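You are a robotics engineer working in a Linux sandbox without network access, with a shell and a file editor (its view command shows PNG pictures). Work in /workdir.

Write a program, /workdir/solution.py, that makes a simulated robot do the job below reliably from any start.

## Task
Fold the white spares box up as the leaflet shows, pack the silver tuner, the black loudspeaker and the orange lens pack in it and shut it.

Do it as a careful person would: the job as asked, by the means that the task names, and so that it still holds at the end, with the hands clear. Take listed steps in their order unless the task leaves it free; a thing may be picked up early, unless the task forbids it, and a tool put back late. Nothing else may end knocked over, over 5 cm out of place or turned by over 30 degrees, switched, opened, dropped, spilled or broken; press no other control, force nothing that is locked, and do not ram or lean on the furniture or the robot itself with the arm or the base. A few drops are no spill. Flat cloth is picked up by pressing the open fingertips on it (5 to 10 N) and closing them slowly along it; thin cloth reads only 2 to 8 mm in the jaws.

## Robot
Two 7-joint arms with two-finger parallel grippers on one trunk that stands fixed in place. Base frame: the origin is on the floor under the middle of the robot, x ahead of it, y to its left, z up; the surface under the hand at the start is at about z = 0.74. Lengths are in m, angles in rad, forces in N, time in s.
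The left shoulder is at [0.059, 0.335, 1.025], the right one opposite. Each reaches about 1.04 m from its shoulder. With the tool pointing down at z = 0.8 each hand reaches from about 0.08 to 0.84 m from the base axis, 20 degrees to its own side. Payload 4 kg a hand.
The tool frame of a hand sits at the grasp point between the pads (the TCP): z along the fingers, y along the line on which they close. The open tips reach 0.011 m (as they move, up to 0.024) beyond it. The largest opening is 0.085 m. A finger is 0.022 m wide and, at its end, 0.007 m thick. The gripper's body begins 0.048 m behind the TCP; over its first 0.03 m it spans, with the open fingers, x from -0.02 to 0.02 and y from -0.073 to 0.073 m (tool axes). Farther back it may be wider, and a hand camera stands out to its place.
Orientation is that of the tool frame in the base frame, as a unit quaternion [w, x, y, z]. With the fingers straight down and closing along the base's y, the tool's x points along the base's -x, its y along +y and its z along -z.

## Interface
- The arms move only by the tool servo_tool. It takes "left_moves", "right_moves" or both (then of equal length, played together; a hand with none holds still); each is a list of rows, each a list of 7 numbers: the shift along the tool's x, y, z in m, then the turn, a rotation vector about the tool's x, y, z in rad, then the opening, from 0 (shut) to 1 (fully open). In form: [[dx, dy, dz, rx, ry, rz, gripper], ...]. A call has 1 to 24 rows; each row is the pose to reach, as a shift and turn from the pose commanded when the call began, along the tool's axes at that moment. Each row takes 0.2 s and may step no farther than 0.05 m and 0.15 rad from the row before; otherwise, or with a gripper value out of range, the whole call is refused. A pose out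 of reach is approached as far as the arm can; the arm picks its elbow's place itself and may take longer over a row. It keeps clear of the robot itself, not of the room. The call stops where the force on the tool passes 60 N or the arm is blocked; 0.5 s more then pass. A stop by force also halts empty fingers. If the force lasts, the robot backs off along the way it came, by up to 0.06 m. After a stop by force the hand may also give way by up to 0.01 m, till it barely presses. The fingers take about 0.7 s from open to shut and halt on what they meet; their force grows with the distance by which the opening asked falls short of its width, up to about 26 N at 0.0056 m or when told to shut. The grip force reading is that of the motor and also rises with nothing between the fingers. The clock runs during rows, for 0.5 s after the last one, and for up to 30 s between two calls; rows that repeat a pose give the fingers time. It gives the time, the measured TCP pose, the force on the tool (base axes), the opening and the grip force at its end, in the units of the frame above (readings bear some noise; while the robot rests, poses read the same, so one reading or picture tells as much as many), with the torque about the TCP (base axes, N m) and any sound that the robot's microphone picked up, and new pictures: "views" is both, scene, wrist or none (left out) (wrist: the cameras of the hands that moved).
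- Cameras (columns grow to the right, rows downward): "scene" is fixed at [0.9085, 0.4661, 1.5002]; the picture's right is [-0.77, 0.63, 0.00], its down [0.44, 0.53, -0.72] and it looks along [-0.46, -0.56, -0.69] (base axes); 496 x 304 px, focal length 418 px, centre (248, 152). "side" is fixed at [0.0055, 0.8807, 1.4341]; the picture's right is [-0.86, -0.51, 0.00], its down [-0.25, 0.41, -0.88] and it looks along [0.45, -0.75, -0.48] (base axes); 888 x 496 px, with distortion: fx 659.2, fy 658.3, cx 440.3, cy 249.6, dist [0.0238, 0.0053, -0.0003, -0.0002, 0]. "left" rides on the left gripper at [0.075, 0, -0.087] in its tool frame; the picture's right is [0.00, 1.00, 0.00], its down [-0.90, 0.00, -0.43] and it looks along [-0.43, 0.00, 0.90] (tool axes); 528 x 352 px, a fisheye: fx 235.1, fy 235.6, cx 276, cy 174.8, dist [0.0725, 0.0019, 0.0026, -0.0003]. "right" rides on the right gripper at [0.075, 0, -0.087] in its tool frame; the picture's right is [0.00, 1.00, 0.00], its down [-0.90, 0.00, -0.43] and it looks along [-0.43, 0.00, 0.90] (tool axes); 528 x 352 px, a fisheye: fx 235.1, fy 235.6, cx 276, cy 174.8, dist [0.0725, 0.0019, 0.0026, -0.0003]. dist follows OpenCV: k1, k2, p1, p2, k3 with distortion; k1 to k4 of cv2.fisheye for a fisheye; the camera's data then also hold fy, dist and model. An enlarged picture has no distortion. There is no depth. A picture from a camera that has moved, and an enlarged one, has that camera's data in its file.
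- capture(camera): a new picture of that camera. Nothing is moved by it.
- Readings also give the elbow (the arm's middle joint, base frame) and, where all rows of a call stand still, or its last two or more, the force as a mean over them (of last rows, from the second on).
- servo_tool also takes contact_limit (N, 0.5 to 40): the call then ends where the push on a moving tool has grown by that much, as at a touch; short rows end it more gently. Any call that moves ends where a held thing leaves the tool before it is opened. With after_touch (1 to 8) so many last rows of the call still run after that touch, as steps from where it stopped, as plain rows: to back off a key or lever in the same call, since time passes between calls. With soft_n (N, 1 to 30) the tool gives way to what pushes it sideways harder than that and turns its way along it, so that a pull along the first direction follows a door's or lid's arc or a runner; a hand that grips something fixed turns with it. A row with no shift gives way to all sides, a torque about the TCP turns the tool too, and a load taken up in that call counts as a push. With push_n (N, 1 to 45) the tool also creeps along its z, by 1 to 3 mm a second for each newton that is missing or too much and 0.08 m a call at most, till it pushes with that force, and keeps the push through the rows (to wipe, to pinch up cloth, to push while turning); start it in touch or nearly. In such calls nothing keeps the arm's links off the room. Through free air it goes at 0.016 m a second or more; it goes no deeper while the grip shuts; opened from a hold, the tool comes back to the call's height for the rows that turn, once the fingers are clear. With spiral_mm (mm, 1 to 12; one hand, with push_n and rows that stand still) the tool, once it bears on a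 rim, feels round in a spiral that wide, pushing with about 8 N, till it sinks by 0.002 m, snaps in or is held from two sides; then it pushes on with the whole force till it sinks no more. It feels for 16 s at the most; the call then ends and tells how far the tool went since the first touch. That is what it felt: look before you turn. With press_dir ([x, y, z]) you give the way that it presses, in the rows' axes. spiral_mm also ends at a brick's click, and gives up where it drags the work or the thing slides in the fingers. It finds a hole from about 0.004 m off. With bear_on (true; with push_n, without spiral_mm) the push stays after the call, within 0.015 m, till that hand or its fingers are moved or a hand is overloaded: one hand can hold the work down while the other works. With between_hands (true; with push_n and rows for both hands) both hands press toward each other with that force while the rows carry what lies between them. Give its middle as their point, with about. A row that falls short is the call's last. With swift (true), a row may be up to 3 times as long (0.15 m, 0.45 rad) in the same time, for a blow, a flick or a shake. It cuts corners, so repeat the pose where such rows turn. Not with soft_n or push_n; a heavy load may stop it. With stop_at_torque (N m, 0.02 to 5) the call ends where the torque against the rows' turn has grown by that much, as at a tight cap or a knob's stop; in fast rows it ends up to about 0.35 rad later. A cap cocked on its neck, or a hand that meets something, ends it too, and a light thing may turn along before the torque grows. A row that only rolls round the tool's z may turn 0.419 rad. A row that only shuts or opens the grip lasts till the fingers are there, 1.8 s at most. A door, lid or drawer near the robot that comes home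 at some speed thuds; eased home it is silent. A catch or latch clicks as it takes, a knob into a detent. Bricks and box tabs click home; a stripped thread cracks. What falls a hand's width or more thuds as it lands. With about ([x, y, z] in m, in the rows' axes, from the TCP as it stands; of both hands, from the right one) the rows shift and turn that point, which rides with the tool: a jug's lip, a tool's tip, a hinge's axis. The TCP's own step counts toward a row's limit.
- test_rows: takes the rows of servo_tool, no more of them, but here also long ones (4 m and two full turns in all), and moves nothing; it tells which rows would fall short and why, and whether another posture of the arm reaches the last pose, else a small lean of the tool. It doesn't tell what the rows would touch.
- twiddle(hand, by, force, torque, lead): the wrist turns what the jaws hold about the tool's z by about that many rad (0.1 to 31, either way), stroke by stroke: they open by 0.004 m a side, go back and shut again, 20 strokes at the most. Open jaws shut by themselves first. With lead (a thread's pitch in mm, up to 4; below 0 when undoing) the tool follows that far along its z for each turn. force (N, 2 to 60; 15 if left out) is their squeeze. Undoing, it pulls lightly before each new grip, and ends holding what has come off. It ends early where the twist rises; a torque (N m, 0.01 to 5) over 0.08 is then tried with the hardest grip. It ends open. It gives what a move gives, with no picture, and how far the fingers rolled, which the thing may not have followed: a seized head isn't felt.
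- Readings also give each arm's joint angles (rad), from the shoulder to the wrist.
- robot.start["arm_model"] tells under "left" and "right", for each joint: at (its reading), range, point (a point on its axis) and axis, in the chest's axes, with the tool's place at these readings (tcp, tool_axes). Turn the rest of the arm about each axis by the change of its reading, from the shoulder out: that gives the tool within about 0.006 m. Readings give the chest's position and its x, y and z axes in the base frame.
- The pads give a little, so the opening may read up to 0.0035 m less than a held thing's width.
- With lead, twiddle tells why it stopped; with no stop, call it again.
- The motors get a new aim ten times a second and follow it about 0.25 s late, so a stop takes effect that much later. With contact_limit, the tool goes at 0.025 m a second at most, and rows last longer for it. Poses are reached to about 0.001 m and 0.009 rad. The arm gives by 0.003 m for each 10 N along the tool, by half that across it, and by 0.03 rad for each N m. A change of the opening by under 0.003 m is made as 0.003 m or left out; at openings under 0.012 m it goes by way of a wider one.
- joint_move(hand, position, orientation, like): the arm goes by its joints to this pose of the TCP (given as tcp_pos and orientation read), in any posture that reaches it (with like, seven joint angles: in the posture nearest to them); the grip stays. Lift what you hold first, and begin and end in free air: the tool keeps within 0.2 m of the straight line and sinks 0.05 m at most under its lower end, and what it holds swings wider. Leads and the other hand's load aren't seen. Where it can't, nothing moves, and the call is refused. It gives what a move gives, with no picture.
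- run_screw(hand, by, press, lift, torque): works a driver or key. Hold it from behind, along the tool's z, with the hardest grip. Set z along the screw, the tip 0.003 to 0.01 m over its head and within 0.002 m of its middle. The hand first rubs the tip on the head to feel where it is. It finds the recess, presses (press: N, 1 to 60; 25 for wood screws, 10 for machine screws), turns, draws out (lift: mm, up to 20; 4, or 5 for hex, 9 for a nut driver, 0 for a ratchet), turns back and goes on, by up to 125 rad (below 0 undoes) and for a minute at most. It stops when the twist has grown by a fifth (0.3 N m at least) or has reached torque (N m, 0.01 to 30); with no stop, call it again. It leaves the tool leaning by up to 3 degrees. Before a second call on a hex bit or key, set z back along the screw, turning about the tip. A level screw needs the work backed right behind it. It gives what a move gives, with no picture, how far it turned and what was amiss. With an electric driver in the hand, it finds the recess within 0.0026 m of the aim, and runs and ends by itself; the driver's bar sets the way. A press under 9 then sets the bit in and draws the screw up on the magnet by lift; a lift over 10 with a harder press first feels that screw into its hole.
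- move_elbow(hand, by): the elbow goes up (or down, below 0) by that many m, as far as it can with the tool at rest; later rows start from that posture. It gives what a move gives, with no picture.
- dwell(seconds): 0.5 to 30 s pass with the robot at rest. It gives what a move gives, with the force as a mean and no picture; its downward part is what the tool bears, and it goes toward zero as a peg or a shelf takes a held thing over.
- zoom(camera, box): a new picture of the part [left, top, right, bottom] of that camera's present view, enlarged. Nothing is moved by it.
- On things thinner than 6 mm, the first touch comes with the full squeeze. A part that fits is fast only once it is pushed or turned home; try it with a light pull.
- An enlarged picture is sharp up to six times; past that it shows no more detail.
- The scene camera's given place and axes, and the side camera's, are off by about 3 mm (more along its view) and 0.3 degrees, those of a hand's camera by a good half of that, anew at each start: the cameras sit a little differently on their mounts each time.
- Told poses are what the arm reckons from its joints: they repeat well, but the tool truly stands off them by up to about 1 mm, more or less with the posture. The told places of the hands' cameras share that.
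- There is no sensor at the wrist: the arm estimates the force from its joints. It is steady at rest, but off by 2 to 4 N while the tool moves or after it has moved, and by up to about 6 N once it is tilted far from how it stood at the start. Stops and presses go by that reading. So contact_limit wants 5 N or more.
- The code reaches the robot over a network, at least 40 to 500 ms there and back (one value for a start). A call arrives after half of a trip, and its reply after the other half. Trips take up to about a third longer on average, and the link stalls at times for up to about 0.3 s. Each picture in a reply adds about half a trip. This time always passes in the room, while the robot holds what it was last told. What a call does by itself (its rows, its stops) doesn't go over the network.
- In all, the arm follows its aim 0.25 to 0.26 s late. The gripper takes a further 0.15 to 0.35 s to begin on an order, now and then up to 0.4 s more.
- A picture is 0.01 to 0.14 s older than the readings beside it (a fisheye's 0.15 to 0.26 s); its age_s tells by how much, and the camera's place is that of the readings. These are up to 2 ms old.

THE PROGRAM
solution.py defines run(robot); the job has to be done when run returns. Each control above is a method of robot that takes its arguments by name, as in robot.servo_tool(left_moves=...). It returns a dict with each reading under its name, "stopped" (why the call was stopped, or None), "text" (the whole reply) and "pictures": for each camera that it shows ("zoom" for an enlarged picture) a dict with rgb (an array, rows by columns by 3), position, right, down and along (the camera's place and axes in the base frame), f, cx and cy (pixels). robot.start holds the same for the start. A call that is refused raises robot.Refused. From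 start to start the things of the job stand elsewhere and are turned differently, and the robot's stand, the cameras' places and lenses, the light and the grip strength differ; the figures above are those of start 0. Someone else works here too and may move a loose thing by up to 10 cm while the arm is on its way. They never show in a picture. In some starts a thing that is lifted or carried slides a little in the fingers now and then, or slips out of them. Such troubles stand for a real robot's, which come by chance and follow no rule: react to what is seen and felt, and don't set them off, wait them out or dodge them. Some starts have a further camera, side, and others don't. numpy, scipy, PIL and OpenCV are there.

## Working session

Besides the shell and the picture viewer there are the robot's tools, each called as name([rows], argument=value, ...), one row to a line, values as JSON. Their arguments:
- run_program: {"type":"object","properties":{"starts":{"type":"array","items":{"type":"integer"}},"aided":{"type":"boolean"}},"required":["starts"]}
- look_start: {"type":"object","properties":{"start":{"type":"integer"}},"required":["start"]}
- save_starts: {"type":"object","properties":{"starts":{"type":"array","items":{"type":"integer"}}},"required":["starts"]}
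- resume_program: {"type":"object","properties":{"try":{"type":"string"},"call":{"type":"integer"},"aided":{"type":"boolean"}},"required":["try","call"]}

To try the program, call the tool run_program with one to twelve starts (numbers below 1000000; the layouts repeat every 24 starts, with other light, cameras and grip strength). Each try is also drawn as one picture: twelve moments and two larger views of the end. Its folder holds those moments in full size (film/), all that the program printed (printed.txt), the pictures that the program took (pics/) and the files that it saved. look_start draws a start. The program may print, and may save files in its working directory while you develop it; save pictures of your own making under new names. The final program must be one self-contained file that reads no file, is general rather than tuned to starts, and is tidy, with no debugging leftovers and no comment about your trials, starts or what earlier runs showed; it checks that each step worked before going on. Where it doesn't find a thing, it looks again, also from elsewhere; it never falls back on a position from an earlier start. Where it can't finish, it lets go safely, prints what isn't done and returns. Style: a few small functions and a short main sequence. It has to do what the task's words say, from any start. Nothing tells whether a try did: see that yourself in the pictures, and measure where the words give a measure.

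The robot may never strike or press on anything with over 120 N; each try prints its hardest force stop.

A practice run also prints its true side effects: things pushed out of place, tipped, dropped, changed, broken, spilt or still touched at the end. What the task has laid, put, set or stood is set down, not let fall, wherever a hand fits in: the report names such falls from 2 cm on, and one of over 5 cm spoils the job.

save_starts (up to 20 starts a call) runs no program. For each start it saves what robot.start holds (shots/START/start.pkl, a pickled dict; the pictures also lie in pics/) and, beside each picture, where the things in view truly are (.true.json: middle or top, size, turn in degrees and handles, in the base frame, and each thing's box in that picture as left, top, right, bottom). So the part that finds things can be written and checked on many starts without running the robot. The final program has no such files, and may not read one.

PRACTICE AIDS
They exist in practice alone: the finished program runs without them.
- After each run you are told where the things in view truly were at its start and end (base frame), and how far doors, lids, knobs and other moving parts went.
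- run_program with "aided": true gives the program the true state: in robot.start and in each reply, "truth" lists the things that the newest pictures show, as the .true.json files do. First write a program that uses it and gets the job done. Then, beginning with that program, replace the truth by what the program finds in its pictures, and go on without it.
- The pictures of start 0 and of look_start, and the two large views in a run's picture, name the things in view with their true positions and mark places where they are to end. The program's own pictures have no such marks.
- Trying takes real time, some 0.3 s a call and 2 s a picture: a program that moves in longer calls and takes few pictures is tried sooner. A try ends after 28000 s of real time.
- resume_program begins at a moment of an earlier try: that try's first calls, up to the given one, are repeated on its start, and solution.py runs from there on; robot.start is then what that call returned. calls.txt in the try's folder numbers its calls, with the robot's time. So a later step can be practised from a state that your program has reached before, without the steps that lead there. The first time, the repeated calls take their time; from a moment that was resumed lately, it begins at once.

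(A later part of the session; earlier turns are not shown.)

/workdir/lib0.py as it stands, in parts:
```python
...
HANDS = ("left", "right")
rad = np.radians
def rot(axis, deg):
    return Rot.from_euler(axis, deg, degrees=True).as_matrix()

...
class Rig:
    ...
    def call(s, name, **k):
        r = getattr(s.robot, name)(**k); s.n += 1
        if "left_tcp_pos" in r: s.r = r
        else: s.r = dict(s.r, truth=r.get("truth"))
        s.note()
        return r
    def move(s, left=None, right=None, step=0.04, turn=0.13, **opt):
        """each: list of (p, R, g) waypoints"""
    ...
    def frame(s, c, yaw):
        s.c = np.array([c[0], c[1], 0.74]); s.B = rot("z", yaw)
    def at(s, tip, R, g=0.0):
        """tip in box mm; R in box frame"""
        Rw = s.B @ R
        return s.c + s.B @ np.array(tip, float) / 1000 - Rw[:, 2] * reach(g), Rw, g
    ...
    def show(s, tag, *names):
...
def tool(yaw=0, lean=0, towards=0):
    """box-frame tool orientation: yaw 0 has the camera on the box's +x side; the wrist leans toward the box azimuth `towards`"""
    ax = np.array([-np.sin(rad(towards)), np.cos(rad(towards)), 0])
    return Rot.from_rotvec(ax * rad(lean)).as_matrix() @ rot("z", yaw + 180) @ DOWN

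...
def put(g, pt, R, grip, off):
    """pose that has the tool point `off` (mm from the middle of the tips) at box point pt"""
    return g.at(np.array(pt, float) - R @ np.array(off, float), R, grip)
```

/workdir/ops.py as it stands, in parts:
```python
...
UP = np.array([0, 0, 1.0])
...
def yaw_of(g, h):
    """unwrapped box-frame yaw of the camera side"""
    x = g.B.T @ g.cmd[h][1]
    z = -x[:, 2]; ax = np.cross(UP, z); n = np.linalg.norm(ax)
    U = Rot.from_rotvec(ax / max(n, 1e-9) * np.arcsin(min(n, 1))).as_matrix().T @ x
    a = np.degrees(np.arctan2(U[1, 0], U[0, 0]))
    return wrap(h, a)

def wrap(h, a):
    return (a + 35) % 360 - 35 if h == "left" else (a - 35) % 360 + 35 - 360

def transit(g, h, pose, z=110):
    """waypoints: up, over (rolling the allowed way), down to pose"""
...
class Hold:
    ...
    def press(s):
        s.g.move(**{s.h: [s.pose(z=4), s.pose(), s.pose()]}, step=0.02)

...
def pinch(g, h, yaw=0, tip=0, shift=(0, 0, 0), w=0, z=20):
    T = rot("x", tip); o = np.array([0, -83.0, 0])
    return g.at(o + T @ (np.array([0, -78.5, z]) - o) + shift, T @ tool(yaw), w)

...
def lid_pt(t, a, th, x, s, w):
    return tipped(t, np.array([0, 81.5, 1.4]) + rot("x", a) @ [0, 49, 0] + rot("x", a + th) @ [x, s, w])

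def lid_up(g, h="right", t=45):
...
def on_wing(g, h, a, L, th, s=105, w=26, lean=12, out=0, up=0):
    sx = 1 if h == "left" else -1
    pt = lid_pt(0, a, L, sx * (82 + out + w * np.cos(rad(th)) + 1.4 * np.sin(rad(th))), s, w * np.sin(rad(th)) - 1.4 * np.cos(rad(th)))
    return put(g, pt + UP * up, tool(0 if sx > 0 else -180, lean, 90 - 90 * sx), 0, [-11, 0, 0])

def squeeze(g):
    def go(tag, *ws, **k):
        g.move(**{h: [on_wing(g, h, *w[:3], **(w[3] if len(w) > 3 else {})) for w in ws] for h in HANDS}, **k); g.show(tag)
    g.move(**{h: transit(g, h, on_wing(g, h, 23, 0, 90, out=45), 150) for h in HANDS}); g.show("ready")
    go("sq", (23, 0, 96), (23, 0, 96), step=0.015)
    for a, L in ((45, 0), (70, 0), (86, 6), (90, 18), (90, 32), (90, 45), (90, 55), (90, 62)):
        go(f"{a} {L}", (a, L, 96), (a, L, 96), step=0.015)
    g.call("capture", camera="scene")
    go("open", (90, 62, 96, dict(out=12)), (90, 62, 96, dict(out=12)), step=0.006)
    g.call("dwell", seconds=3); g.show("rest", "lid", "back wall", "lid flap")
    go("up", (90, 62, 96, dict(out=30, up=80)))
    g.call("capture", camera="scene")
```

View /workdir/view/a.png

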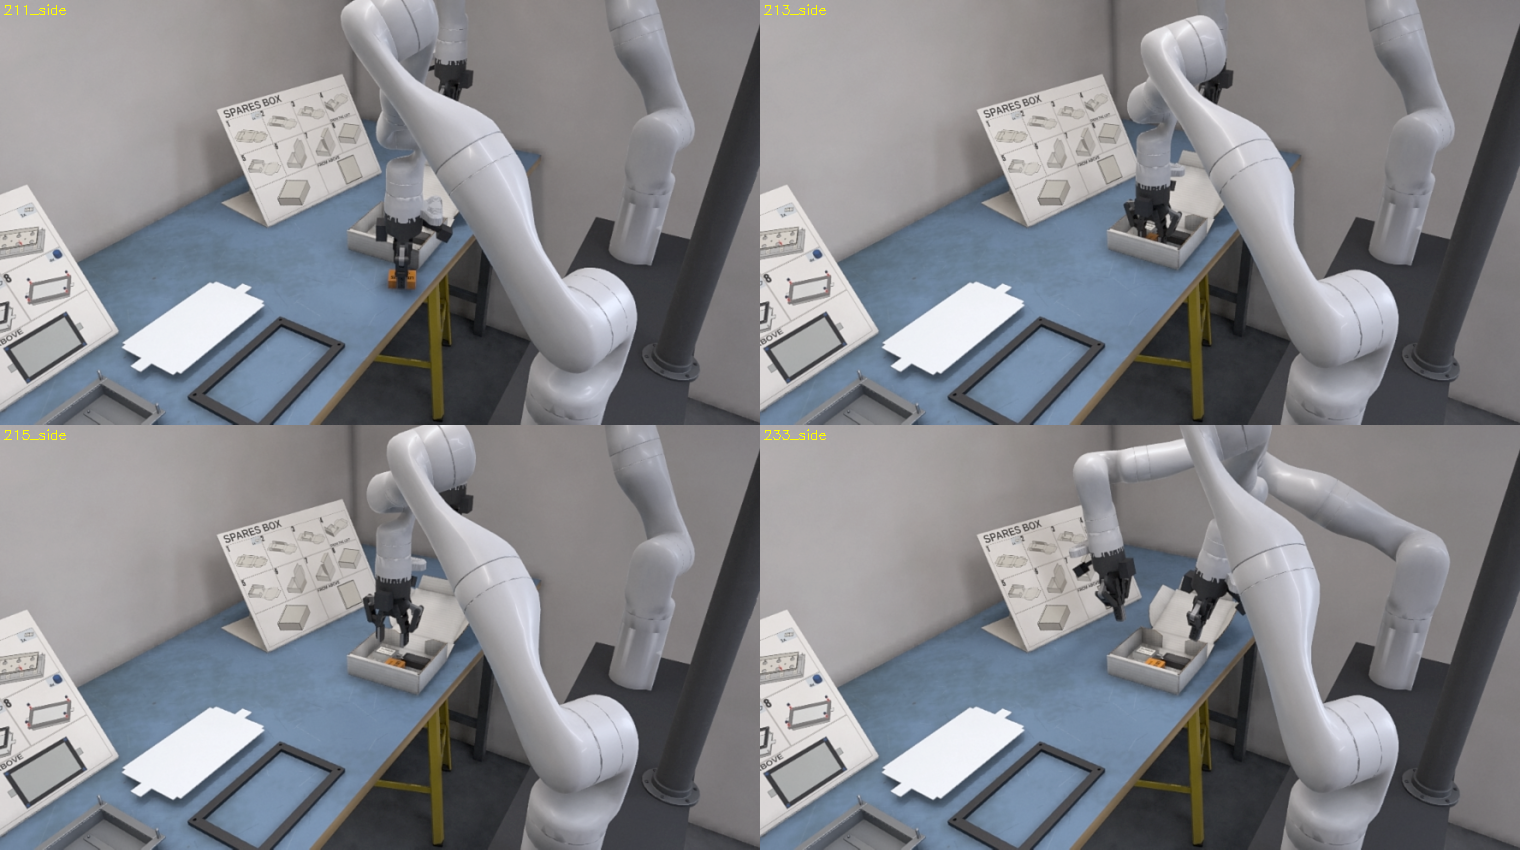

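```bash
cd /workdir
cat >> ops.py <<'EOF'

def carry(g, c, yaw, x=0):
    h = "left"; c0, y0 = g.c.copy(), np.degrees(np.arctan2(g.B[1, 0], g.B[0, 0])) % 360
    P = lambda **k: pinch(g, h, shift=(x, 0, 0), **k)
    g.move(left=transit(g, h, P(w=0.25, z=75), 90) + [P(w=0.25, z=30)] + [P(z=30)] * 3); g.show("pinched")
    ws = []
    for k in np.linspace(0, 1, 6)[1:]:
        g.frame(c0[:2] + (np.array(c) - c0[:2]) * k, y0 + (yaw - y0) * k); ws.append(P(z=30))
    g.move(left=ws + ws[-1:]); g.show("carried")
    g.move(left=[P(w=0.25, z=30)] * 3 + [P(w=0.25, z=90)]); g.show("left")
EOF
cat > e.py <<'EOF'
def run(robot):
    g = Rig(robot); g.eyes = "side"; g.call("capture", camera="side"); g.frame([0.531, -0.1065], -178)
    g.move(right=[g.at([-100, 300, 200], tool(-180))])
    carry(g, (0.54, -0.06), 130)
    squeeze(g)
EOF
sed -i 's/^def wrap(h, a):$/def wrap(h, a, g=None):/' ops.py
python3 - <<'EOF'
s=open('/workdir/ops.py').read()
s=s.replace("    return wrap(h, a)\n","    by = np.degrees(np.arctan2(g.B[1, 0], g.B[0, 0])) % 360 - 180\n    return wrap(h, a + by) - by\n")
s=s.replace('''    return put(g, pt + UP * up, tool(0 if sx > 0 else -180, lean, 90 - 90 * sx), 0, [-11, 0, 0])''','''    return put(g, pt + UP * up, tool(180, lean, 90 - 90 * sx), 0, [11 * sx, 0, 0])''')
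open('/workdir/ops.py','w').write(s)
EOF
cat lib0.py ops.py e.py > solution.py
```

```text
(no output)
```

```bash
cd /workdir; python3 - <<'EOF'
s=open('/workdir/ops.py').read()
s=s.replace('''    return put(g, pt + UP * up, tool(180, lean, 90 - 90 * sx), 0, [11 * sx, 0, 0])''','''    return put(g, pt + UP * up, tool(90 - 90 * sx, lean, 90 - 90 * sx), 0, [-11, 0, 0])''')
s=s.replace('''    g.move(**{h: transit(g, h, on_wing(g, h, 23, 0, 90, out=45), 150) for h in HANDS}); g.show("ready")''','''    for h in ("right", "left"): g.move(**{h: transit(g, h, on_wing(g, h, 23, 0, 90, out=45), 150)}); g.show("ready")''')
open('/workdir/ops.py','w').write(s)
EOF
cat lib0.py ops.py e.py > solution.py
```

```text
(no output)
```

resume_program(try="062_start0", call=174, aided=true)

```text
start 0: the program ran to its end; ended at 340 s after 38 calls; force stops 0; side effects: none; picture: runs/063_start0/film.png
truly, at the start (base frame, m): white spares box middle [0.559, -0.215, 0.741], turned -179.0 degrees; silver tuner middle [0.513, 0.183, 0.748], turned 106.0 degrees; white spares box inside top [0.559, -0.217, 0.743], turned -179.0 degrees; black loudspeaker middle [0.691, 0.078, 0.749], turned -34.0 degrees; orange lens pack middle [0.531, 0.071, 0.75], turned 28.0 degrees; white spares box right back ear middle [0.45, -0.323, 0.741], turned to 0.0 degrees (shut 90.0, open 0.0); white spares box right side middle [0.448, -0.217, 0.741], turned to 0.0 degrees (shut 90.0, open 0.0); white spares box back wall middle [0.561, -0.321, 0.741], turned to -0.0 degrees (shut 90.0, open 0.0); white spares box right lid wing middle [0.462, -0.428, 0.741], turned to 0.0 degrees (shut 90.0, open 0.0); black panel frame middle [0.516, 0.365, 0.744], turned -90.0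 degrees; white spares box lid middle [0.563, -0.422, 0.741], turned to 0.0 degrees (shut 90.0, open 0.0); white spares box right front ear middle [0.446, -0.11, 0.741], turned to -0.0 degrees (shut 90.0, open 0.0); white spares box front wall middle [0.557, -0.109, 0.741], turned to -0.0 degrees (shut 90.0, open 0.0); white spares box left back ear middle [0.672, -0.319, 0.741], turned to 0.0 degrees (shut 90.0, open 0.0); white spares box left side middle [0.67, -0.213, 0.741], turned to 0.0 degrees (shut 90.0, open 0.0); small diffuser middle [0.696, 0.355, 0.761], turned -90.0 degrees
truly, at the end (base frame, m): white spares box middle [0.724, 0.092, 0.741], turned 130.0 degrees; silver tuner middle [0.732, 0.047, 0.751], turned 130.0 degrees; white spares box inside top [0.722, 0.091, 0.743], turned 130.0 degrees; black loudspeaker middle [0.683, 0.104, 0.752], turned -50.0 degrees; orange lens pack middle [0.748, 0.112, 0.753], turned 41.0 degrees; white spares box right lid wing middle [0.508, 0.033, 0.786], turned to 51.1 degrees (shut 90.0, open 0.0); white spares box left lid wing middle [0.629, -0.111, 0.786], turned to 51.8 degrees (shut 90.0, open 0.0); white spares box lid flap middle [0.508, -0.09, 0.807], turned to 63.4 degrees (shut 90.0, open 0.0); white spares box lid middle [0.568, -0.039, 0.771], turned to -1.2 degrees (shut 90.0, open 0.0); white spares box right back ear middle [0.625, 0.086, 0.766], turned to 87.2 degrees (shut 90.0, open 0.0); white spares box left back ear middle [0.701, -0.004, 0.766], turned to 88.4 degrees (shut 90.0, open 0.0); white spares box back wall middle [0.643, 0.024, 0.747], turned to 14.1 degrees (shut 90.0, open 0.0); white spares box right side middle [0.668, 0.158, 0.766], turned to 89.9 degrees (shut 90.0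, open 0.0); white spares box left side middle [0.78, 0.026, 0.766], turned to 90.0 degrees (shut 90.0, open 0.0); leaflet middle [0.889, -0.226, 0.873], turned -101.0 degrees; white spares box wall top middle [0.784, 0.143, 0.791], turned to 86.0 degrees (shut 90.0, open 0.0)
truly, parts that move: white spares box right back ear turns from 90 (shut) to 0 (open) degrees: 0 at the start, 0 to 87.4 on the way, 87.2 at the end; white spares box right side turns from 90 (shut) to 0 (open) degrees: 0 at the start, 0 to 90 on the way, 89.9 at the end; white spares box back wall turns from 90 (shut) to 0 (open) degrees: -0 at the start, -0 to 55 on the way, 14.1 at the end; white spares box right lid wing turns from 90 (shut) to 0 (open) degrees: 0 at the start, 0 to 92.6 on the way, 51.1 at the end; white spares box lid turns from 90 (shut) to 0 (open) degrees: 0 at the start, -1.2 to 5.7 on the way, -1.2 at the end; white spares box right front ear turns from 90 (shut) to 0 (open) degrees: -0 at the start, -0 to -0 on the way, -0 at the end; white spares box front wall turns from 90 (shut) to 0 (open) degrees: -0 at the start, -0 to 89.5 on the way, 89.4 at the end; white spares box left back ear turns from 90 (shut) to 0 (open) degrees: 0 at the start, 0 to 88.6 on the way, 88.4 at the end
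[4] 307s pinched: L[0.2, -78.0, 30.3] F[1, 0, 0] R[-99.8, 299.9, 199.3] F[0, -1, 0] box[1, -1, 2] y-178 t0 WT=87 IW=94 FW=90 LFE=90 LS=90 RS=90 LF=64 LBE=89 RBE=87 BW=23 LLW=50 
[6] 310s carried: L[-0.6, -78.0, 30.3] F[0, 2, -2] R[-327.6, 142.8, 199.4] F[1, 0, 1] box[1, -1, 1] y130 t0 
[8] 312s left: L[-0.5, -79.1, 90.4] F[-1, 1, -1] R[-327.7, 142.7, 199.3] F[1, 0, 0] box[1, -1, 1] y130 t0 
[10] 315s ready: L[-0.6, -78.2, 90.6] F[-1, 1, -1] R[-138.7, 212.8, 83.5] F[0, -2, 1] box[1, -1, 1] y130 t0 
[12] 319s ready: L[139.5, 213.4, 83.6] F[0, 1, -2] R[-138.8, 212.7, 83.7] F[0, 0, 0] box[1, -1, 1] y130 t0 RLW=50 
[14] 320s sq: L[92.2, 212.6, 83.3] F[2, 1, -1] R[-91.9, 212.4, 83.6] F[-3, -1, -1] box[0, -4, 2] y130 t0 BW=18 LLW=92 RLW=92 
[16] 322s 45 0: L[91.8, 172.4, 126.4] F[2, 2, -2] R[-92.3, 172.1, 127.5] F[-2, 0, 1] box[0, -5, 1] y130 t0 BW=38 
[18] 324s 70 0: L[91.3, 109.2, 152.9] F[3, 1, -2] R[-91.5, 109.6, 153.5] F[-3, 0, -1] box[-1, -21, 2] y130 t1 BW=54 L=3 
[20] 326s 86 6: L[90.9, 54.6, 152.8] F[2, 2, -1] R[-91.9, 55.5, 152.5] F[-4, 0, -1] box[-1, -74, 2] y129 t0 
[22] 327s 90 18: L[91.0, 24.3, 140.4] F[1, 2, 0] R[-91.4, 24.4, 141.1] F[-3, -1, 2] box[-1, -121, 1] y130 t0 BW=46 L=6 
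[24] 328s 90 32: L[91.2, 3.5, 124.2] F[1, 1, 0] R[-91.7, 4.1, 125.0] F[-2, 1, 2] box[-2, -167, 1] y130 t0 BW=36 L=3 
[26] 330s 90 45: L[91.4, -11.1, 104.4] F[2, 1, 1] R[-92.0, -11.0, 104.4] F[-4, 0, 2] box[-1, -204, 1] y130 t0 BW=27 L=2 
[28] 331s 90 55: L[91.3, -19.9, 87.6] F[2, 2, 0] R[-91.3, -19.2, 88.2] F[-4, -1, 0] box[0, -226, 1] y130 t0 BW=19 
[30] 333s 90 62: L[90.2, -23.2, 75.2] F[-1, 2, 0] R[-91.2, -23.3, 76.4] F[-1, -2, 0] box[-2, -239, 1] y130 t0 BW=14 L=-1 LLW=52 RLW=51 
[33] 334s open: L[102.5, -23.6, 75.1] F[-1, 1, -1] R[-103.5, -23.7, 76.4] F[-2, 0, -1] box[-2, -239, 1] y130 t0 
[35] 338s rest: L[102.6, -23.6, 75.0] F[-1, 1, -1] R[-103.4, -23.6, 76.5] F[-2, 0, -1] box[-2, -239, 1] y130 t0 LF=63 BW=14 L=-1 
[37] 339s up: L[120.5, -23.4, 155.9] F[0, 1, -1] R[-121.1, -23.4, 156.0] F[-1, 0, 0] box[-2, -239, 1] y130 t0
```

```bash
cd /workdir
for r in 054 056 033; do echo "== $r"; sed -n '/^def run/,$p' runs/${r}_start0/solution.py; done; cat runs/054_start0/printed.txt | cut -c1-190 | head -60
```

```text
== 054
def run(robot):
    g = Rig(robot); reframe(g)
    g.move(right=[g.at([0, 310, 50], tool(-180, 45, 90)), g.at([0, 345, 50], tool(-180, 20, 90)), g.at([0, 350, 130], tool(-180, 15, 90))])
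    g.move(left=[pinch(g, "left", w=0.4)] * 3 + [pinch(g, "left", w=0.4, z=80)])
    H = Hold(g, "left", (0, 195), -90, 0, lean=35, depth=30)
    Q = lambda a: touch(g, [0, 81.5 + 113.5 * np.cos(rad(a)), 113.5 * np.sin(rad(a)) + 3], H.R)
    g.move(left=[Q(90), Q(70), Q(45)])
    g.move(left=[Q(a) for a in (30, 20, 10, 1)], step=0.015); H.press()
    fold(g, "right", H, (82, 210), 0, 42, tool(-180), "right lid wing", 173, tool(-180, 20, 90), wait=8)
    fold(g, "right", H, (-82, 210), 180, 42, tool(-180), "left lid wing", 182, tool(-180, 20, 90))
    fold(g, "right", H, (0, 292), 90, 40.6, tool(-270), "lid flap", 168)
    g.move(left=[Q(a) for a in (0, 10, 20, 30, 45, 60)], step=0.015); g.show("free")
    g.call("capture", camera="side"); g.show("end")
    reframe(g); g.eyes = "side"; shut(g)
== 056
def run(robot):
    g = Rig(robot); reframe(g); g.eyes = "side"; shut(g)
== 033
def run(robot):
    g = Rig(robot); reframe(g)
    H = Hold(g, "right", (-25, 15), 110, -70); R = tool(0, 8, -90)
    g.move(right=transit(g, "right", H.pose(z=20)), left=transit(g, "left", touch(g, [146, 0, 20], R, (-1, 0, 0))))
    H.press(); reframe(g)
    lift_edge(g, "left", H, (86.5, 0), 0, 49.2, R, "right side"); reframe(g)
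    fold_over(g, "left", H, (86.5, 0), 0, 49.2, R, "right side", 161)
    H2 = Hold(g, "left", (15, -25), -80, 100); R = tool(180, 8, 90); reframe(g)
    g.move(right=[H.pose(z=10), H.pose(z=90)])
    g.move(left=transit(g, "left", H2.pose(z=20)), right=transit(g, "right", touch(g, [-146, 0, 20], R, (1, 0, 0))))
    H2.press(); g.show("hold"); reframe(g)
    lift_edge(g, "right", H2, (-86.5, 0), 180, 49.2, R, "left side"); reframe(g)
    fold_over(g, "right", H2, (-86.5, 0), 180, 49.2, R, "left side", 161); reframe(g)
    ear(g, "right", -1, 1, tool(-180, 8, 90), "left back ear"); reframe(g)
    ear(g, "right", 1, 1, tool(0, 8, 90), "right back ear"); reframe(g)
    g.move(left=[H2.pose(z=10), H2.pose(z=90)]); reframe(g)
    H = Hold(g, "right", (0, 35), 90, -270, lean=15)
    g.move(left=transit(g, "left", g.at([0, -170, 100], tool(0, 15, -90))))
    g.move(right=transit(g, "right", H.pose(z=20))); H.press(); g.show("hold"); reframe(g)
    ear(g, "left", 1, -1, tool(0, 8, -90), "right front ear"); reframe(g)
    ear(g, "left", -1, -1, tool(0, 30, -90), "left front ear"); reframe(g)
    g.move(right=[H.pose(z=10), H.pose(z=20)]); g.show("end")
[8] 208s in 7.5 c3 f0 -0 z-1.0: L[-1.6, 203.7, 3.8] F[1, -7, 27] R[133.9, 209.8, -0.3] F[10, -1, 4] box[-1, 11, 37] y-178 t26 WT=87 IW=92 LS=90 RS=90 RLW=0 LBE=88 RBE=87 BW=26 
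[9] 209s in 11.3 c5 f0 -0 z-1.0: L[-2.4, 203.9, 3.9] F[-2, -5, 26] R[132.9, 210.2, -0.2] F[17, 0, 7] box[-2, 11, 37] y-178 t26 RLW=0 
[10] 210s up: L[-4.6, 204.4, 3.7] F[-5, -3, 24] R[120.5, 211.3, 27.3] F[16, 2, 9] box[-3, 11, 37] y-177 t26 RLW=42 
[11] 211s rel: L[-4.7, 204.4, 3.7] F[1, -6, 27] R[139.4, 210.4, 8.1] F[-2, 0, 2] box[-3, 11, 37] y-177 t26 RLW=17 
[12] 214s 90: L[-4.7, 204.5, 3.7] F[1, -6, 27] R[93.3, 204.0, 35.2] F[1, 0, -1] box[-3, 11, 37] y-177 t26 RLW=87 
[13] 215s over: L[-4.8, 204.6, 3.6] F[1, -6, 27] R[57.1, 203.9, 11.0] F[-2, 1, 3] box[-3, 11, 37] y-177 t26 RLW=166 
[14] 216s seek: L[-4.8, 204.6, 3.6] F[1, -6, 27] R[57.8, 203.7, 9.8] F[-4, 2, 3] box[-3, 11, 37] y-177 t26 RLW=168 
[15] 225s wait: L[-4.8, 204.7, 3.6] F[1, -5, 26] R[57.9, 203.8, 9.7] F[-3, 2, 3] box[-3, 12, 37] y-177 t26 RLW=168 
[16] 226s rel: L[-4.8, 204.8, 3.7] F[1, -5, 26] R[97.7, 203.9, 68.1] F[-1, -2, -1] box[-3, 12, 37] y-177 t26 RLW=101 
[19] 231s in 10.1 c3 f0 7 z-1.0: L[-9.1, 204.2, 3.6] F[-1, -6, 26] R[-136.8, 213.1, 4.2] F[-18, 3, 0] box[-4, 11, 36] y-178 t25 LLW=6 
[20] 232s in 10.4 c12 f0 7 z-5.5: L[-9.0, 204.3, 3.5] F[8, -10, 29] R[-137.2, 213.1, 1.1] F[-17, 2, 1] box[-4, 11, 36] y-178 t25 LLW=2 
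[21] 233s in 10.5 c20 f0 7 z-6.8: L[-12.2, 206.4, 3.3] F[14, -10, 30] R[-137.3, 213.1, 0.1] F[-15, 2, 3] box[-4, 11, 36] y-178 t25 LLW=0 
[22] 234s up: L[-12.2, 206.5, 3.3] F[14, -9, 30] R[-121.1, 212.8, 33.2] F[-10, 3, 4] box[-4, 11, 36] y-178 t25 LLW=54 
[23] 236s rel: L[-12.4, 206.4, 4.1] F[-8, 3, 22] R[-144.5, 209.7, 9.2] F[-1, 0, 0] box[-4, 11, 36] y-178 t25 LLW=23 
[24] 239s 90: L[-12.3, 206.2, 4.1] F[-8, 2, 22] R[-98.0, 204.6, 37.1] F[-6, 1, -1] box[-4, 11, 36] y-178 t25 LLW=90 
[25] 240s over: L[-12.3, 206.2, 4.1] F[-7, 2, 22] R[-63.0, 203.8, 8.0] F[-2, 1, 2] box[-4, 11, 36] y-178 t25 LLW=172 
[26] 241s seek: L[-12.2, 206.2, 4.1] F[-8, 3, 22] R[-63.0, 203.9, 7.5] F[-1, 2, 8] box[-4, 11, 36] y-178 t25 LLW=172 
[27] 242s seek: L[-12.2, 206.2, 4.1] F[-8, 3, 22] R[-62.9, 204.0, 6.8] F[2, 3, 14] box[-4, 11, 36] y-178 t25 LLW=172 
[28] 243s seek: L[-12.2, 206.3, 4.1] F[-8, 3, 22] R[-62.9, 204.0, 6.7] F[3, 3, 19] box[-4, 11, 36] y-178 t25 LLW=172 
[29] 246s rel: L[-12.2, 206.2, 4.1] F[-7, 2, 22] R[-102.8, 203.6, 67.2] F[0, 0, 1] box[-4, 11, 36] y-178 t25 LLW=97 
[32] 253s in 4.0 c3 f0 1 z-1.0: L[-11.9, 206.1, 4.0] F[-6, -3, 24] R[-0.9, 338.6, 0.3] F[2, 6, 2] box[-4, 11, 36] y-178 t25 LF=1 
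[33] 254s in 11.6 c6 f0 1 z-1.6: L[-11.9, 206.2, 3.9] F[-3, -10, 26] R[-0.9, 338.6, 0.4] F[0, 16, 2] box[-4, 11, 36] y-178 t25 LF=1 
[34] 255s up: L[-11.9, 206.2, 3.9] F[-3, -9, 26] R[-0.8, 325.2, 30.8] F[-1, 13, 7] box[-4, 11, 36] y-178 t25 LF=49 
[35] 256s rel: L[-11.9, 206.2, 4.1] F[-7, 0, 23] R[-0.6, 345.6, 9.0] F[0, -2, 1] box[-4, 11, 36] y-178 t25 LF=20 
[36] 258s 90: L[-11.5, 206.2, 3.9] F[-7, 1, 23] R[-0.2, 300.3, 32.2] F[-1, 3, -1] box[-3, 11, 36] y-178 t25 LF=89 
[37] 260s over: L[-11.5, 206.2, 3.9] F[-7, 1, 23] R[-0.8, 267.9, 10.7] F[-1, 2, 5] box[-3, 11, 36] y-178 t25 LF=164 
[38] 261s seek: L[-11.5, 206.2, 3.9] F[-7, 1, 23] R[-0.7, 267.9, 9.5] F[-3, 0, 5] box[-3, 11, 36] y-178 t25 LF=166 
[39] 263s rel: L[-11.4, 206.2, 3.9] F[-7, 1, 23] R[-0.4, 304.8, 65.1] F[-2, 0, 2] box[-3, 11, 36] y-178 t25 LF=88 
[40] 266s free: L[0.9, 144.4, 104.5] F[-1, 0, -1] R[-0.6, 305.0, 64.8] F[-3, 0, 2] box[-1, 1, 1] y-178 t0 BW=24 
[41] 266s end: L[0.9, 144.4, 104.5] F[-1, 0, -1] R[-0.6, 305.0, 64.8] F[-3, 0, 2] box[-1, 1, 1] y-178 t0 
[46] 279s under: L[-0.3, -94.2, 38.5] F[-1, 0, -1] R[-0.5, 261.4, 52.9] F[-1, 0, -2] box[0, 0, 1] y-178 t0 FW=89 RFE=90 
[48] 282s 65: L[-0.2, -94.4, 38.6] F[-1, 0, -2] R[-0.3, 126.2, 80.7] F[-1, 2, -2] box[0, -2, 2] y-178 t0 L=4 BW=62 
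[50] 284s 90: L[-0.3, -94.7, 38.6] F[-1, -1, -2] R[-0.7, 82.2, 78.0] F[-1, 3, -2] box[0, -2, 2] y-178 t0 RBE=90 BW=89 
[52] 285s th90 25: L[-0.6, -95.7, 38.3] F[0, -2, -1] R[-0.7, 76.0, 76.8] F[0, 5, 1] box[0, -4, 2] y-178 t0 L=10 LBE=90 
[54] 286s th90 40: L[-0.5, -96.7, 38.3] F[0, -4, 0] R[-1.2, 70.2, 74.1] F[0, 5, 0] box[-1, -5, 1] y-178 t0 L=20 
[56] 287s th90 55: L[-0.5, -96.3, 38.3] F[0, -4, 0] R[-1.3, 64.5, 68.9] F[-1, 2, 3] box[-1, -5, 1] y-178 t0 L=38 
[58] 288s th88 65: L[-0.4, -96.3, 38.3] F[0, -3, -1] R[-1.5, 63.5, 65.8] F[-1, 2, 6] box[-1, -5, 1] y-178 t0 L=45 
[60] 289s th84 75: L[-0.5, -96.2, 38.4] F[0, -3, -1] R[-1.4, 64.1, 64.4] F[-3, 3, 5] box[0, -4, 1] y-178 t0 L=48 
[62] 290s th82 84: L[-0.5, -96.1, 38.4] F[0, -3, -1] R[-1.6, 62.2, 62.0] F[-1, 4, 4] box[0, -4, 1] y-178 t0 L=55 
[64] 291s th82 92: L[-0.5, -96.1, 38.4] F[0, -3, -1] R[-1.5, 60.2, 59.1] F[-4, 4, 4] box[0, -4, 1] y-178 t0 L=65 
[66] 292s th84 96: L[-0.6, -96.6, 38.4] F[0, -3, 0] R[-1.9, 57.0, 57.1] F[-3, 6, 6] box[-1, -5, 1] y-178 t0 L=73 
[68] 293s th90 94: L[-1.0, -98.5, 38.0] F[0, -5, 0] R[-2.9, 51.2, 57.8] F[-2, 10, 7] box[-1, -7, 1] y-178 t0 LBE=96 RBE=96 BW=91 
[70] 294s th90 95: L[-1.4, -100.2, 38.1] F[0, -8, 0] R[-3.8, 45.0, 58.5] F[1, 15, 14] box[-2, -9, 1] y-177 t0 LBE=112 RBE=112 
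[72] 296s th90 94: L[-2.3, -103.7, 38.2] F[0, -13, 1] R[-6.1, 29.8, 61.7] F[-1, 24, 20] box[-3, -13, 1] y-177 t0 LBE=117 RBE=117 
[74] 297s th90 94: L[-2.8, -106.9, 38.2] F[0, -18, 2] R[-8.5, 15.0, 64.7] F[1, 29, 27] box[-3, -16, 1] y-177 t0 LBE=125 RBE=125 
[76] 300s up: L[-0.3, -94.6, 38.4] F[0, 0, -1] R[-0.4, 149.8, 201.0] F[-3, -1, -2] box[2, -2, 1] y-178 t0 LF=82 L=41 LBE=89 
```

```bash
cd /workdir; cat >> ops.py <<'EOF'

def span(g, A, B, yaw, down=0):
    """jaws with the pads' tip edges at the box points A and B"""
    d = np.array(A, float) - B; w = np.linalg.norm(d)
    lean = np.degrees(np.arcsin(d[2] / w)); az = np.degrees(np.arctan2(-d[1], -d[0]))
    return g.at((np.array(A, float) + B) / 2 - UP * down, tool(yaw, lean, az), min(1, w / 85))

def flatten(g, sx, h="right", to=170, wait=5):
    def S(th, a=0, down=7, r=30, A=None):
        ax, az = A or (82 + r * np.cos(rad(th)) + 1.4 * np.sin(rad(th)), 1.4 + r * np.sin(rad(th)) - 1.4 * np.cos(rad(th)))
        y, z = 81.5 + 135 * np.cos(rad(a)), 135 * np.sin(rad(a))
        bz = 2.8 + 7 * np.sin(np.arctan2(az - 5, ax - 33))
        return span(g, (sx * ax, y, z + az), (sx * 33, y, z + bz), -90, down)
    top = S(0, 28, 0, A=(117, 12))
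    g.move(**{h: transit(g, h, top, 150) + [S(0, a, 0, A=(117, 12)) for a in (18, 9, 2)] + [S(0, A=(117, 12))] * 2}); g.show("flat")
    for ths in ((50, 65, 80), (95, 110, 125), (140, 155, to)):
        g.move(**{h: [S(th) for th in ths for k in range(2)]}, step=0.008, turn=0.06); g.show(f"th{ths[-1]} w{g.r[h + '_gripper_width'] * 1000:.0f}")
    g.call("dwell", seconds=wait); g.show("held")
    g.move(**{h: [S(th) for th in (150, 125, 100, 80)] + [S(80, a, 0) for a in (0, 12, 26, 45)]}); g.show("rel")

def flap(g, h="right", t=22, a=37, to=102):
    def W(t, a, th, up=0, w=0, back=0):
        r = 14 + up
        return g.at(lid_pt(t, a, 0, 0, 153.1 + r * np.cos(rad(th)), r * np.sin(rad(th)) - back), rot("x", t + a + th - 90) @ tool(-180), w)
    g.move(**{h: transit(g, h, W(t, a, 0, 45, 0.8, 90), 100) + [W(t, a, 0, 45, 0.8), W(t, a, 0, 0, 0.8)] + [W(t, a, 0)] * 4}); g.show("pinch")
    ks = np.linspace(0, 1, 8)[1:]
    g.move(left=[pinch(g, "left", tip=t * (1 - k)) for k in ks], **{h: [W(t * (1 - k), a - (a - 18) * k, to * k) for k in ks] + [W(0, 18, to)]}, turn=0.1); g.show("level")
    g.move(**{h: [W(0, 18 + 6 * k, to - (to - 50) * k) for k in ks] + [W(0, 24, 50, 0, 0.25)] * 3 + [W(0, 24, 50, 60, 0.25)]}); g.show("rel")
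EOF
cat > e.py <<'EOF'
def run(robot):
    g = Rig(robot); g.eyes = "side"; g.frame([0.531, -0.1065], -178)
    flap(g); flatten(g, 1); flatten(g, -1)
    g.move(left=[pinch(g, "left", w=0.3)] * 3 + [pinch(g, "left", w=0.3, z=90)]); g.show("end", "back wall")
    g.call("capture", camera="scene"); g.show("end", "back wall", "left lid wing", "right lid wing", "lid flap")
EOF
cat lib0.py ops.py e.py > solution.py; grep -n "" runs/060_start0/calls.txt | sed -n '118,126p'
```

```text
118:118 220.0 s capture
119:119 224.2 s servo_tool
120:120 224.3 s capture
121:121 229.5 s servo_tool
122:122 229.5 s capture
123:123 233.9 s servo_tool
124:124 234.0 s capture
125:125 237.4 s servo_tool
126:126 237.5 s capture
```

resume_program(try="060_start0", call=122, aided=true)

```text
start 0: the program ran to its end; ended at 293 s after 38 calls; force stops 0; side effects: none; picture: runs/064_start0/film.png
truly, at the start (base frame, m): white spares box middle [0.559, -0.215, 0.741], turned -179.0 degrees; silver tuner middle [0.513, 0.183, 0.748], turned 106.0 degrees; white spares box inside top [0.559, -0.217, 0.743], turned -179.0 degrees; black loudspeaker middle [0.691, 0.078, 0.749], turned -34.0 degrees; orange lens pack middle [0.531, 0.071, 0.75], turned 28.0 degrees; white spares box right back ear middle [0.45, -0.323, 0.741], turned to 0.0 degrees (shut 90.0, open 0.0); white spares box right side middle [0.448, -0.217, 0.741], turned to 0.0 degrees (shut 90.0, open 0.0); white spares box back wall middle [0.561, -0.321, 0.741], turned to -0.0 degrees (shut 90.0, open 0.0); white spares box right lid wing middle [0.462, -0.428, 0.741], turned to 0.0 degrees (shut 90.0, open 0.0); black panel frame middle [0.516, 0.365, 0.744], turned -90.0 degrees; white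 spares box lid middle [0.563, -0.422, 0.741], turned to 0.0 degrees (shut 90.0, open 0.0); white spares box right front ear middle [0.446, -0.11, 0.741], turned to -0.0 degrees (shut 90.0, open 0.0); white spares box front wall middle [0.557, -0.109, 0.741], turned to -0.0 degrees (shut 90.0, open 0.0); white spares box left back ear middle [0.672, -0.319, 0.741], turned to 0.0 degrees (shut 90.0, open 0.0); white spares box left side middle [0.67, -0.213, 0.741], turned to 0.0 degrees (shut 90.0, open 0.0); small diffuser middle [0.696, 0.355, 0.761], turned -90.0 degrees
truly, at the end (base frame, m): white spares box middle [0.532, -0.105, 0.741], turned -178.0 degrees; silver tuner middle [0.513, 0.183, 0.748], turned 106.0 degrees; white spares box inside top [0.532, -0.107, 0.743], turned -178.0 degrees; black loudspeaker middle [0.691, 0.078, 0.749], turned -34.0 degrees; orange lens pack middle [0.531, 0.071, 0.75], turned 28.0 degrees; white spares box wall top middle [0.529, -0.026, 0.791], turned to 87.0 degrees (shut 90.0, open 0.0); white spares box inner wall middle [0.529, -0.03, 0.767], turned to 92.1 degrees (shut 90.0, open 0.0); white spares box front wall middle [0.529, -0.023, 0.766], turned to 89.4 degrees (shut 90.0, open 0.0); white spares box left lid wing middle [0.62, -0.312, 0.762], turned to 92.0 degrees (shut 90.0, open 0.0); white spares box lid middle [0.539, -0.312, 0.743], turned to -0.7 degrees (shut 90.0, open 0.0); white spares box left back ear middle [0.593, -0.182, 0.766], turned to 88.5 degrees (shut 90.0, open 0.0); white spares box right side middle [0.445, -0.108, 0.766], turned to 89.9 degrees (shut 90.0, open 0.0); white spares box left side middle [0.618, -0.102, 0.766], turned to 90.0 degrees (shut 90.0, open 0.0); white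 spares box back wall middle [0.535, -0.211, 0.742], turned to 1.3 degrees (shut 90.0, open 0.0); white spares box lid flap middle [0.542, -0.401, 0.76], turned to 50.3 degrees (shut 90.0, open 0.0); white spares box right lid wing middle [0.461, -0.318, 0.762], turned to 101.7 degrees (shut 90.0, open 0.0)
truly, parts that move: white spares box right back ear turns from 90 (shut) to 0 (open) degrees: 0 at the start, 0 to 89.5 on the way, 87.1 at the end; white spares box right side turns from 90 (shut) to 0 (open) degrees: 0 at the start, 0 to 90 on the way, 89.9 at the end; white spares box back wall turns from 90 (shut) to 0 (open) degrees: -0 at the start, -2.2 to 88.9 on the way, 1.3 at the end; white spares box right lid wing turns from 90 (shut) to 0 (open) degrees: 0 at the start, 0 to 171.8 on the way, 101.7 at the end; white spares box lid turns from 90 (shut) to 0 (open) degrees: 0 at the start, -1 to 5.3 on the way, -0.7 at the end; white spares box right front ear turns from 90 (shut) to 0 (open) degrees: -0 at the start, -0 to -0 on the way, -0 at the end; white spares box front wall turns from 90 (shut) to 0 (open) degrees: -0 at the start, -0 to 90.3 on the way, 89.4 at the end; white spares box left back ear turns from 90 (shut) to 0 (open) degrees: 0 at the start, 0 to 89.5 on the way, 88.5 at the end
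[2] 234s pinch: L[0.4, -84.1, 20.2] F[-1, 1, 0] R[-0.3, 180.5, 248.0] F[-1, 0, 0] box[1, -6, 32] y-178 t22 WT=88 IW=92 FW=90 LS=90 RS=90 LLW=50 LBE=89 RBE=88 RLW=50 
[4] 238s level: L[0.6, -78.2, 20.5] F[1, 4, -1] R[-1.4, 265.9, 76.2] F[0, -4, 3] box[0, 0, 2] y-178 t0 LF=102 
[6] 242s rel: L[0.1, -78.7, 20.3] F[1, 2, 0] R[-0.8, 286.8, 153.9] F[0, 0, 1] box[0, -1, 2] y-178 t0 LF=51 
[9] 248s flat: L[0.1, -78.8, 20.4] F[1, 2, 0] R[70.5, 215.8, 4.1] F[-3, 0, 12] box[0, -1, 2] y-178 t0 
   > slip
[12] 252s th80 w62: L[-0.4, -79.2, 20.2] F[-1, 0, 2] R[60.9, 216.8, 13.3] F[0, -1, 5] box[-2, -2, 1] y-177 t0 RLW=84 
[14] 255s th125 w40: L[0.0, -78.9, 20.2] F[-1, 1, 2] R[50.4, 216.2, 11.3] F[1, 0, 6] box[-2, -1, 1] y-176 t0 RLW=118 
   > slip
[17] 259s th170 w24: L[-0.8, -78.9, 20.3] F[-2, 0, 2] R[39.9, 216.3, 3.2] F[-1, 0, 14] box[-3, -1, 2] y-176 t0 RLW=171 
[19] 265s held: L[-0.3, -78.8, 20.3] F[-2, 0, 2] R[39.8, 216.4, 3.6] F[-3, 1, 17] box[-3, -1, 2] y-176 t0 
[21] 267s rel: L[-0.1, -78.0, 20.2] F[1, 1, 3] R[60.2, 177.5, 112.1] F[-2, 0, 0] box[0, 0, 2] y-178 t0 RLW=102 
[23] 272s flat: L[-0.4, -78.0, 20.3] F[0, 1, 0] R[-73.6, 217.3, 4.3] F[4, 1, 14] box[-1, 0, 2] y-178 t0 
   > slip
[26] 276s th80 w63: L[-0.3, -78.8, 20.1] F[2, 1, -1] R[-62.1, 216.8, 12.3] F[-3, 1, 6] box[2, -2, 2] y-180 t0 LLW=79 
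[28] 278s th125 w40: L[-0.1, -78.5, 20.2] F[3, 2, -1] R[-51.3, 216.4, 11.8] F[-3, 2, 6] box[3, -2, 2] y180 t0 LLW=110 
[30] 281s th170 w21: L[-0.1, -78.5, 20.4] F[2, 2, 0] R[-44.8, 215.6, 5.6] F[1, 2, 15] box[3, -2, 2] y180 t0 LLW=155 
[32] 287s held: L[-0.1, -78.5, 20.4] F[2, 2, 0] R[-44.9, 215.6, 5.5] F[1, 1, 14] box[3, -2, 2] y180 t0 
[34] 291s rel: L[-0.8, -78.6, 20.2] F[1, 2, -1] R[-61.0, 176.9, 112.9] F[-2, 3, 1] box[0, -1, 2] y-178 t0 LLW=92 
[36] 293s end: L[-0.4, -79.1, 90.4] F[2, 1, -1] R[-61.0, 177.2, 112.5] F[-2, 3, 1] box[-1, -1, 1] y-178 t0 BW=1 
[38] 293s end: L[-0.4, -79.1, 90.4] F[2, 1, -1] R[-61.0, 177.2, 112.5] F[-2, 3, 1] box[-1, -1, 1] y-178 t0 LLW=92 LF=50 BW=1 RLW=102
```

```bash
cd /workdir
cat >> ops.py <<'EOF'

FINGER = np.array([[0, 0, 0], [0, 7, 0], [0, 15, -8.0]])
def on_lid(g, a, th, s, lean, off=0, w=50):
    """the front finger of half-open jaws on the lid's outside"""
    pt = lid_pt(0, a, th, 0, s, -1.4 - off); R = tool(-180, lean, 90); n = rot("x", a + th) @ UP
    F = (FINGER + [0, w / 2, 0]) * [1, -np.sign(R[1, 1]), 1]
    k = F @ R.T @ n; k = np.exp(k - k.max())
    return put(g, pt, R, w / 85, k @ F / k.sum())

def shut(g):
    L = lambda *a, **k: on_lid(g, *a, **k)
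    V = lambda th: L(90, th, 45, 100 - th)
    stop = lambda y, z, lean=25: put(g, [0, y, z], tool(270, lean, -90), 0, [-11, 0, 0])
    g.move(left=transit(g, "left", stop(-100, 25), 90), right=transit(g, "right", g.at([0, 345, 55], tool(-180, 30, 90), 50 / 85), 150))
    g.move(left=[stop(-83, 25)], right=[g.at([0, 300, 45], tool(-180, 45, 90), 50 / 85), L(24, 0, 150, 55, 18)]); g.show("under")
    g.move(right=[L(35, 0, 150, 55), L(45, 0, 145, 58), L(55, 0, 130, 60), L(60, 0, 80, 62), L(65, 0, 48, 60)], step=0.02); g.show("65")
    g.move(right=[L(78, 0, 45, 55), L(90, 0, 45, 55), L(90, 15, 45, 58), L(90, 30, 45, 62)], step=0.01); g.show("90")
    for th in (42, 52, 62, 72):
        g.move(right=[V(th)] * 2, step=0.01); g.show(f"th{th}", "lid flap")
    g.move(left=[stop(-125, 25), stop(-125, 56, 12)]); g.show("left up")
    for y in (-90, -78, -67):
        g.move(left=[stop(y, 56, 12)] * 2, step=0.008); g.show("push", "lid flap")
    for th in (76, 80):
        g.move(right=[V(th)] * 2, step=0.01); g.show(f"th{th}", "lid flap")
    g.move(left=[stop(-95, 58, 12), stop(-95, 105, 12)]); g.show("off", "lid flap")
    g.move(left=[stop(-50, 100, 12), stop(-50, 70, 12)]); g.show("on", "lid")
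    g.move(left=[stop(-50, 48, 12)] * 2, right=[V(88)] * 2, step=0.008); g.show("press", "lid", "lid flap", "back wall")
    g.call("dwell", seconds=3)
    g.move(right=[L(90, 88, 45, 12, 6, 70), L(90, 88, 45, 12, 100, 70)]); g.show("right off", "lid", "back wall")
    g.move(left=[stop(-50, 56, 12), stop(-50, 150, 12)]); g.show("up", "lid", "back wall")
    g.call("dwell", seconds=20); g.show("end", "lid", "back wall", "lid flap"); g.call("capture", camera="scene")
EOF
cat > e.py <<'EOF'
def run(robot):
    g = Rig(robot); g.eyes = "side"; g.frame([0.531, -0.1065], -178)
    lid_up(g)
    g.move(left=[pinch(g, "left", tip=t) for t in (30, 15, 0, 0)], right=[g.at([0, 350, 200], tool(-180, 20, 90))], turn=0.1)
    g.move(left=[pinch(g, "left", w=0.3)] * 3 + [pinch(g, "left", w=0.3, z=90)]); g.show("end", "back wall")
    shut(g)
EOF
cat lib0.py ops.py e.py > solution.py
```

```text
(no output)
```

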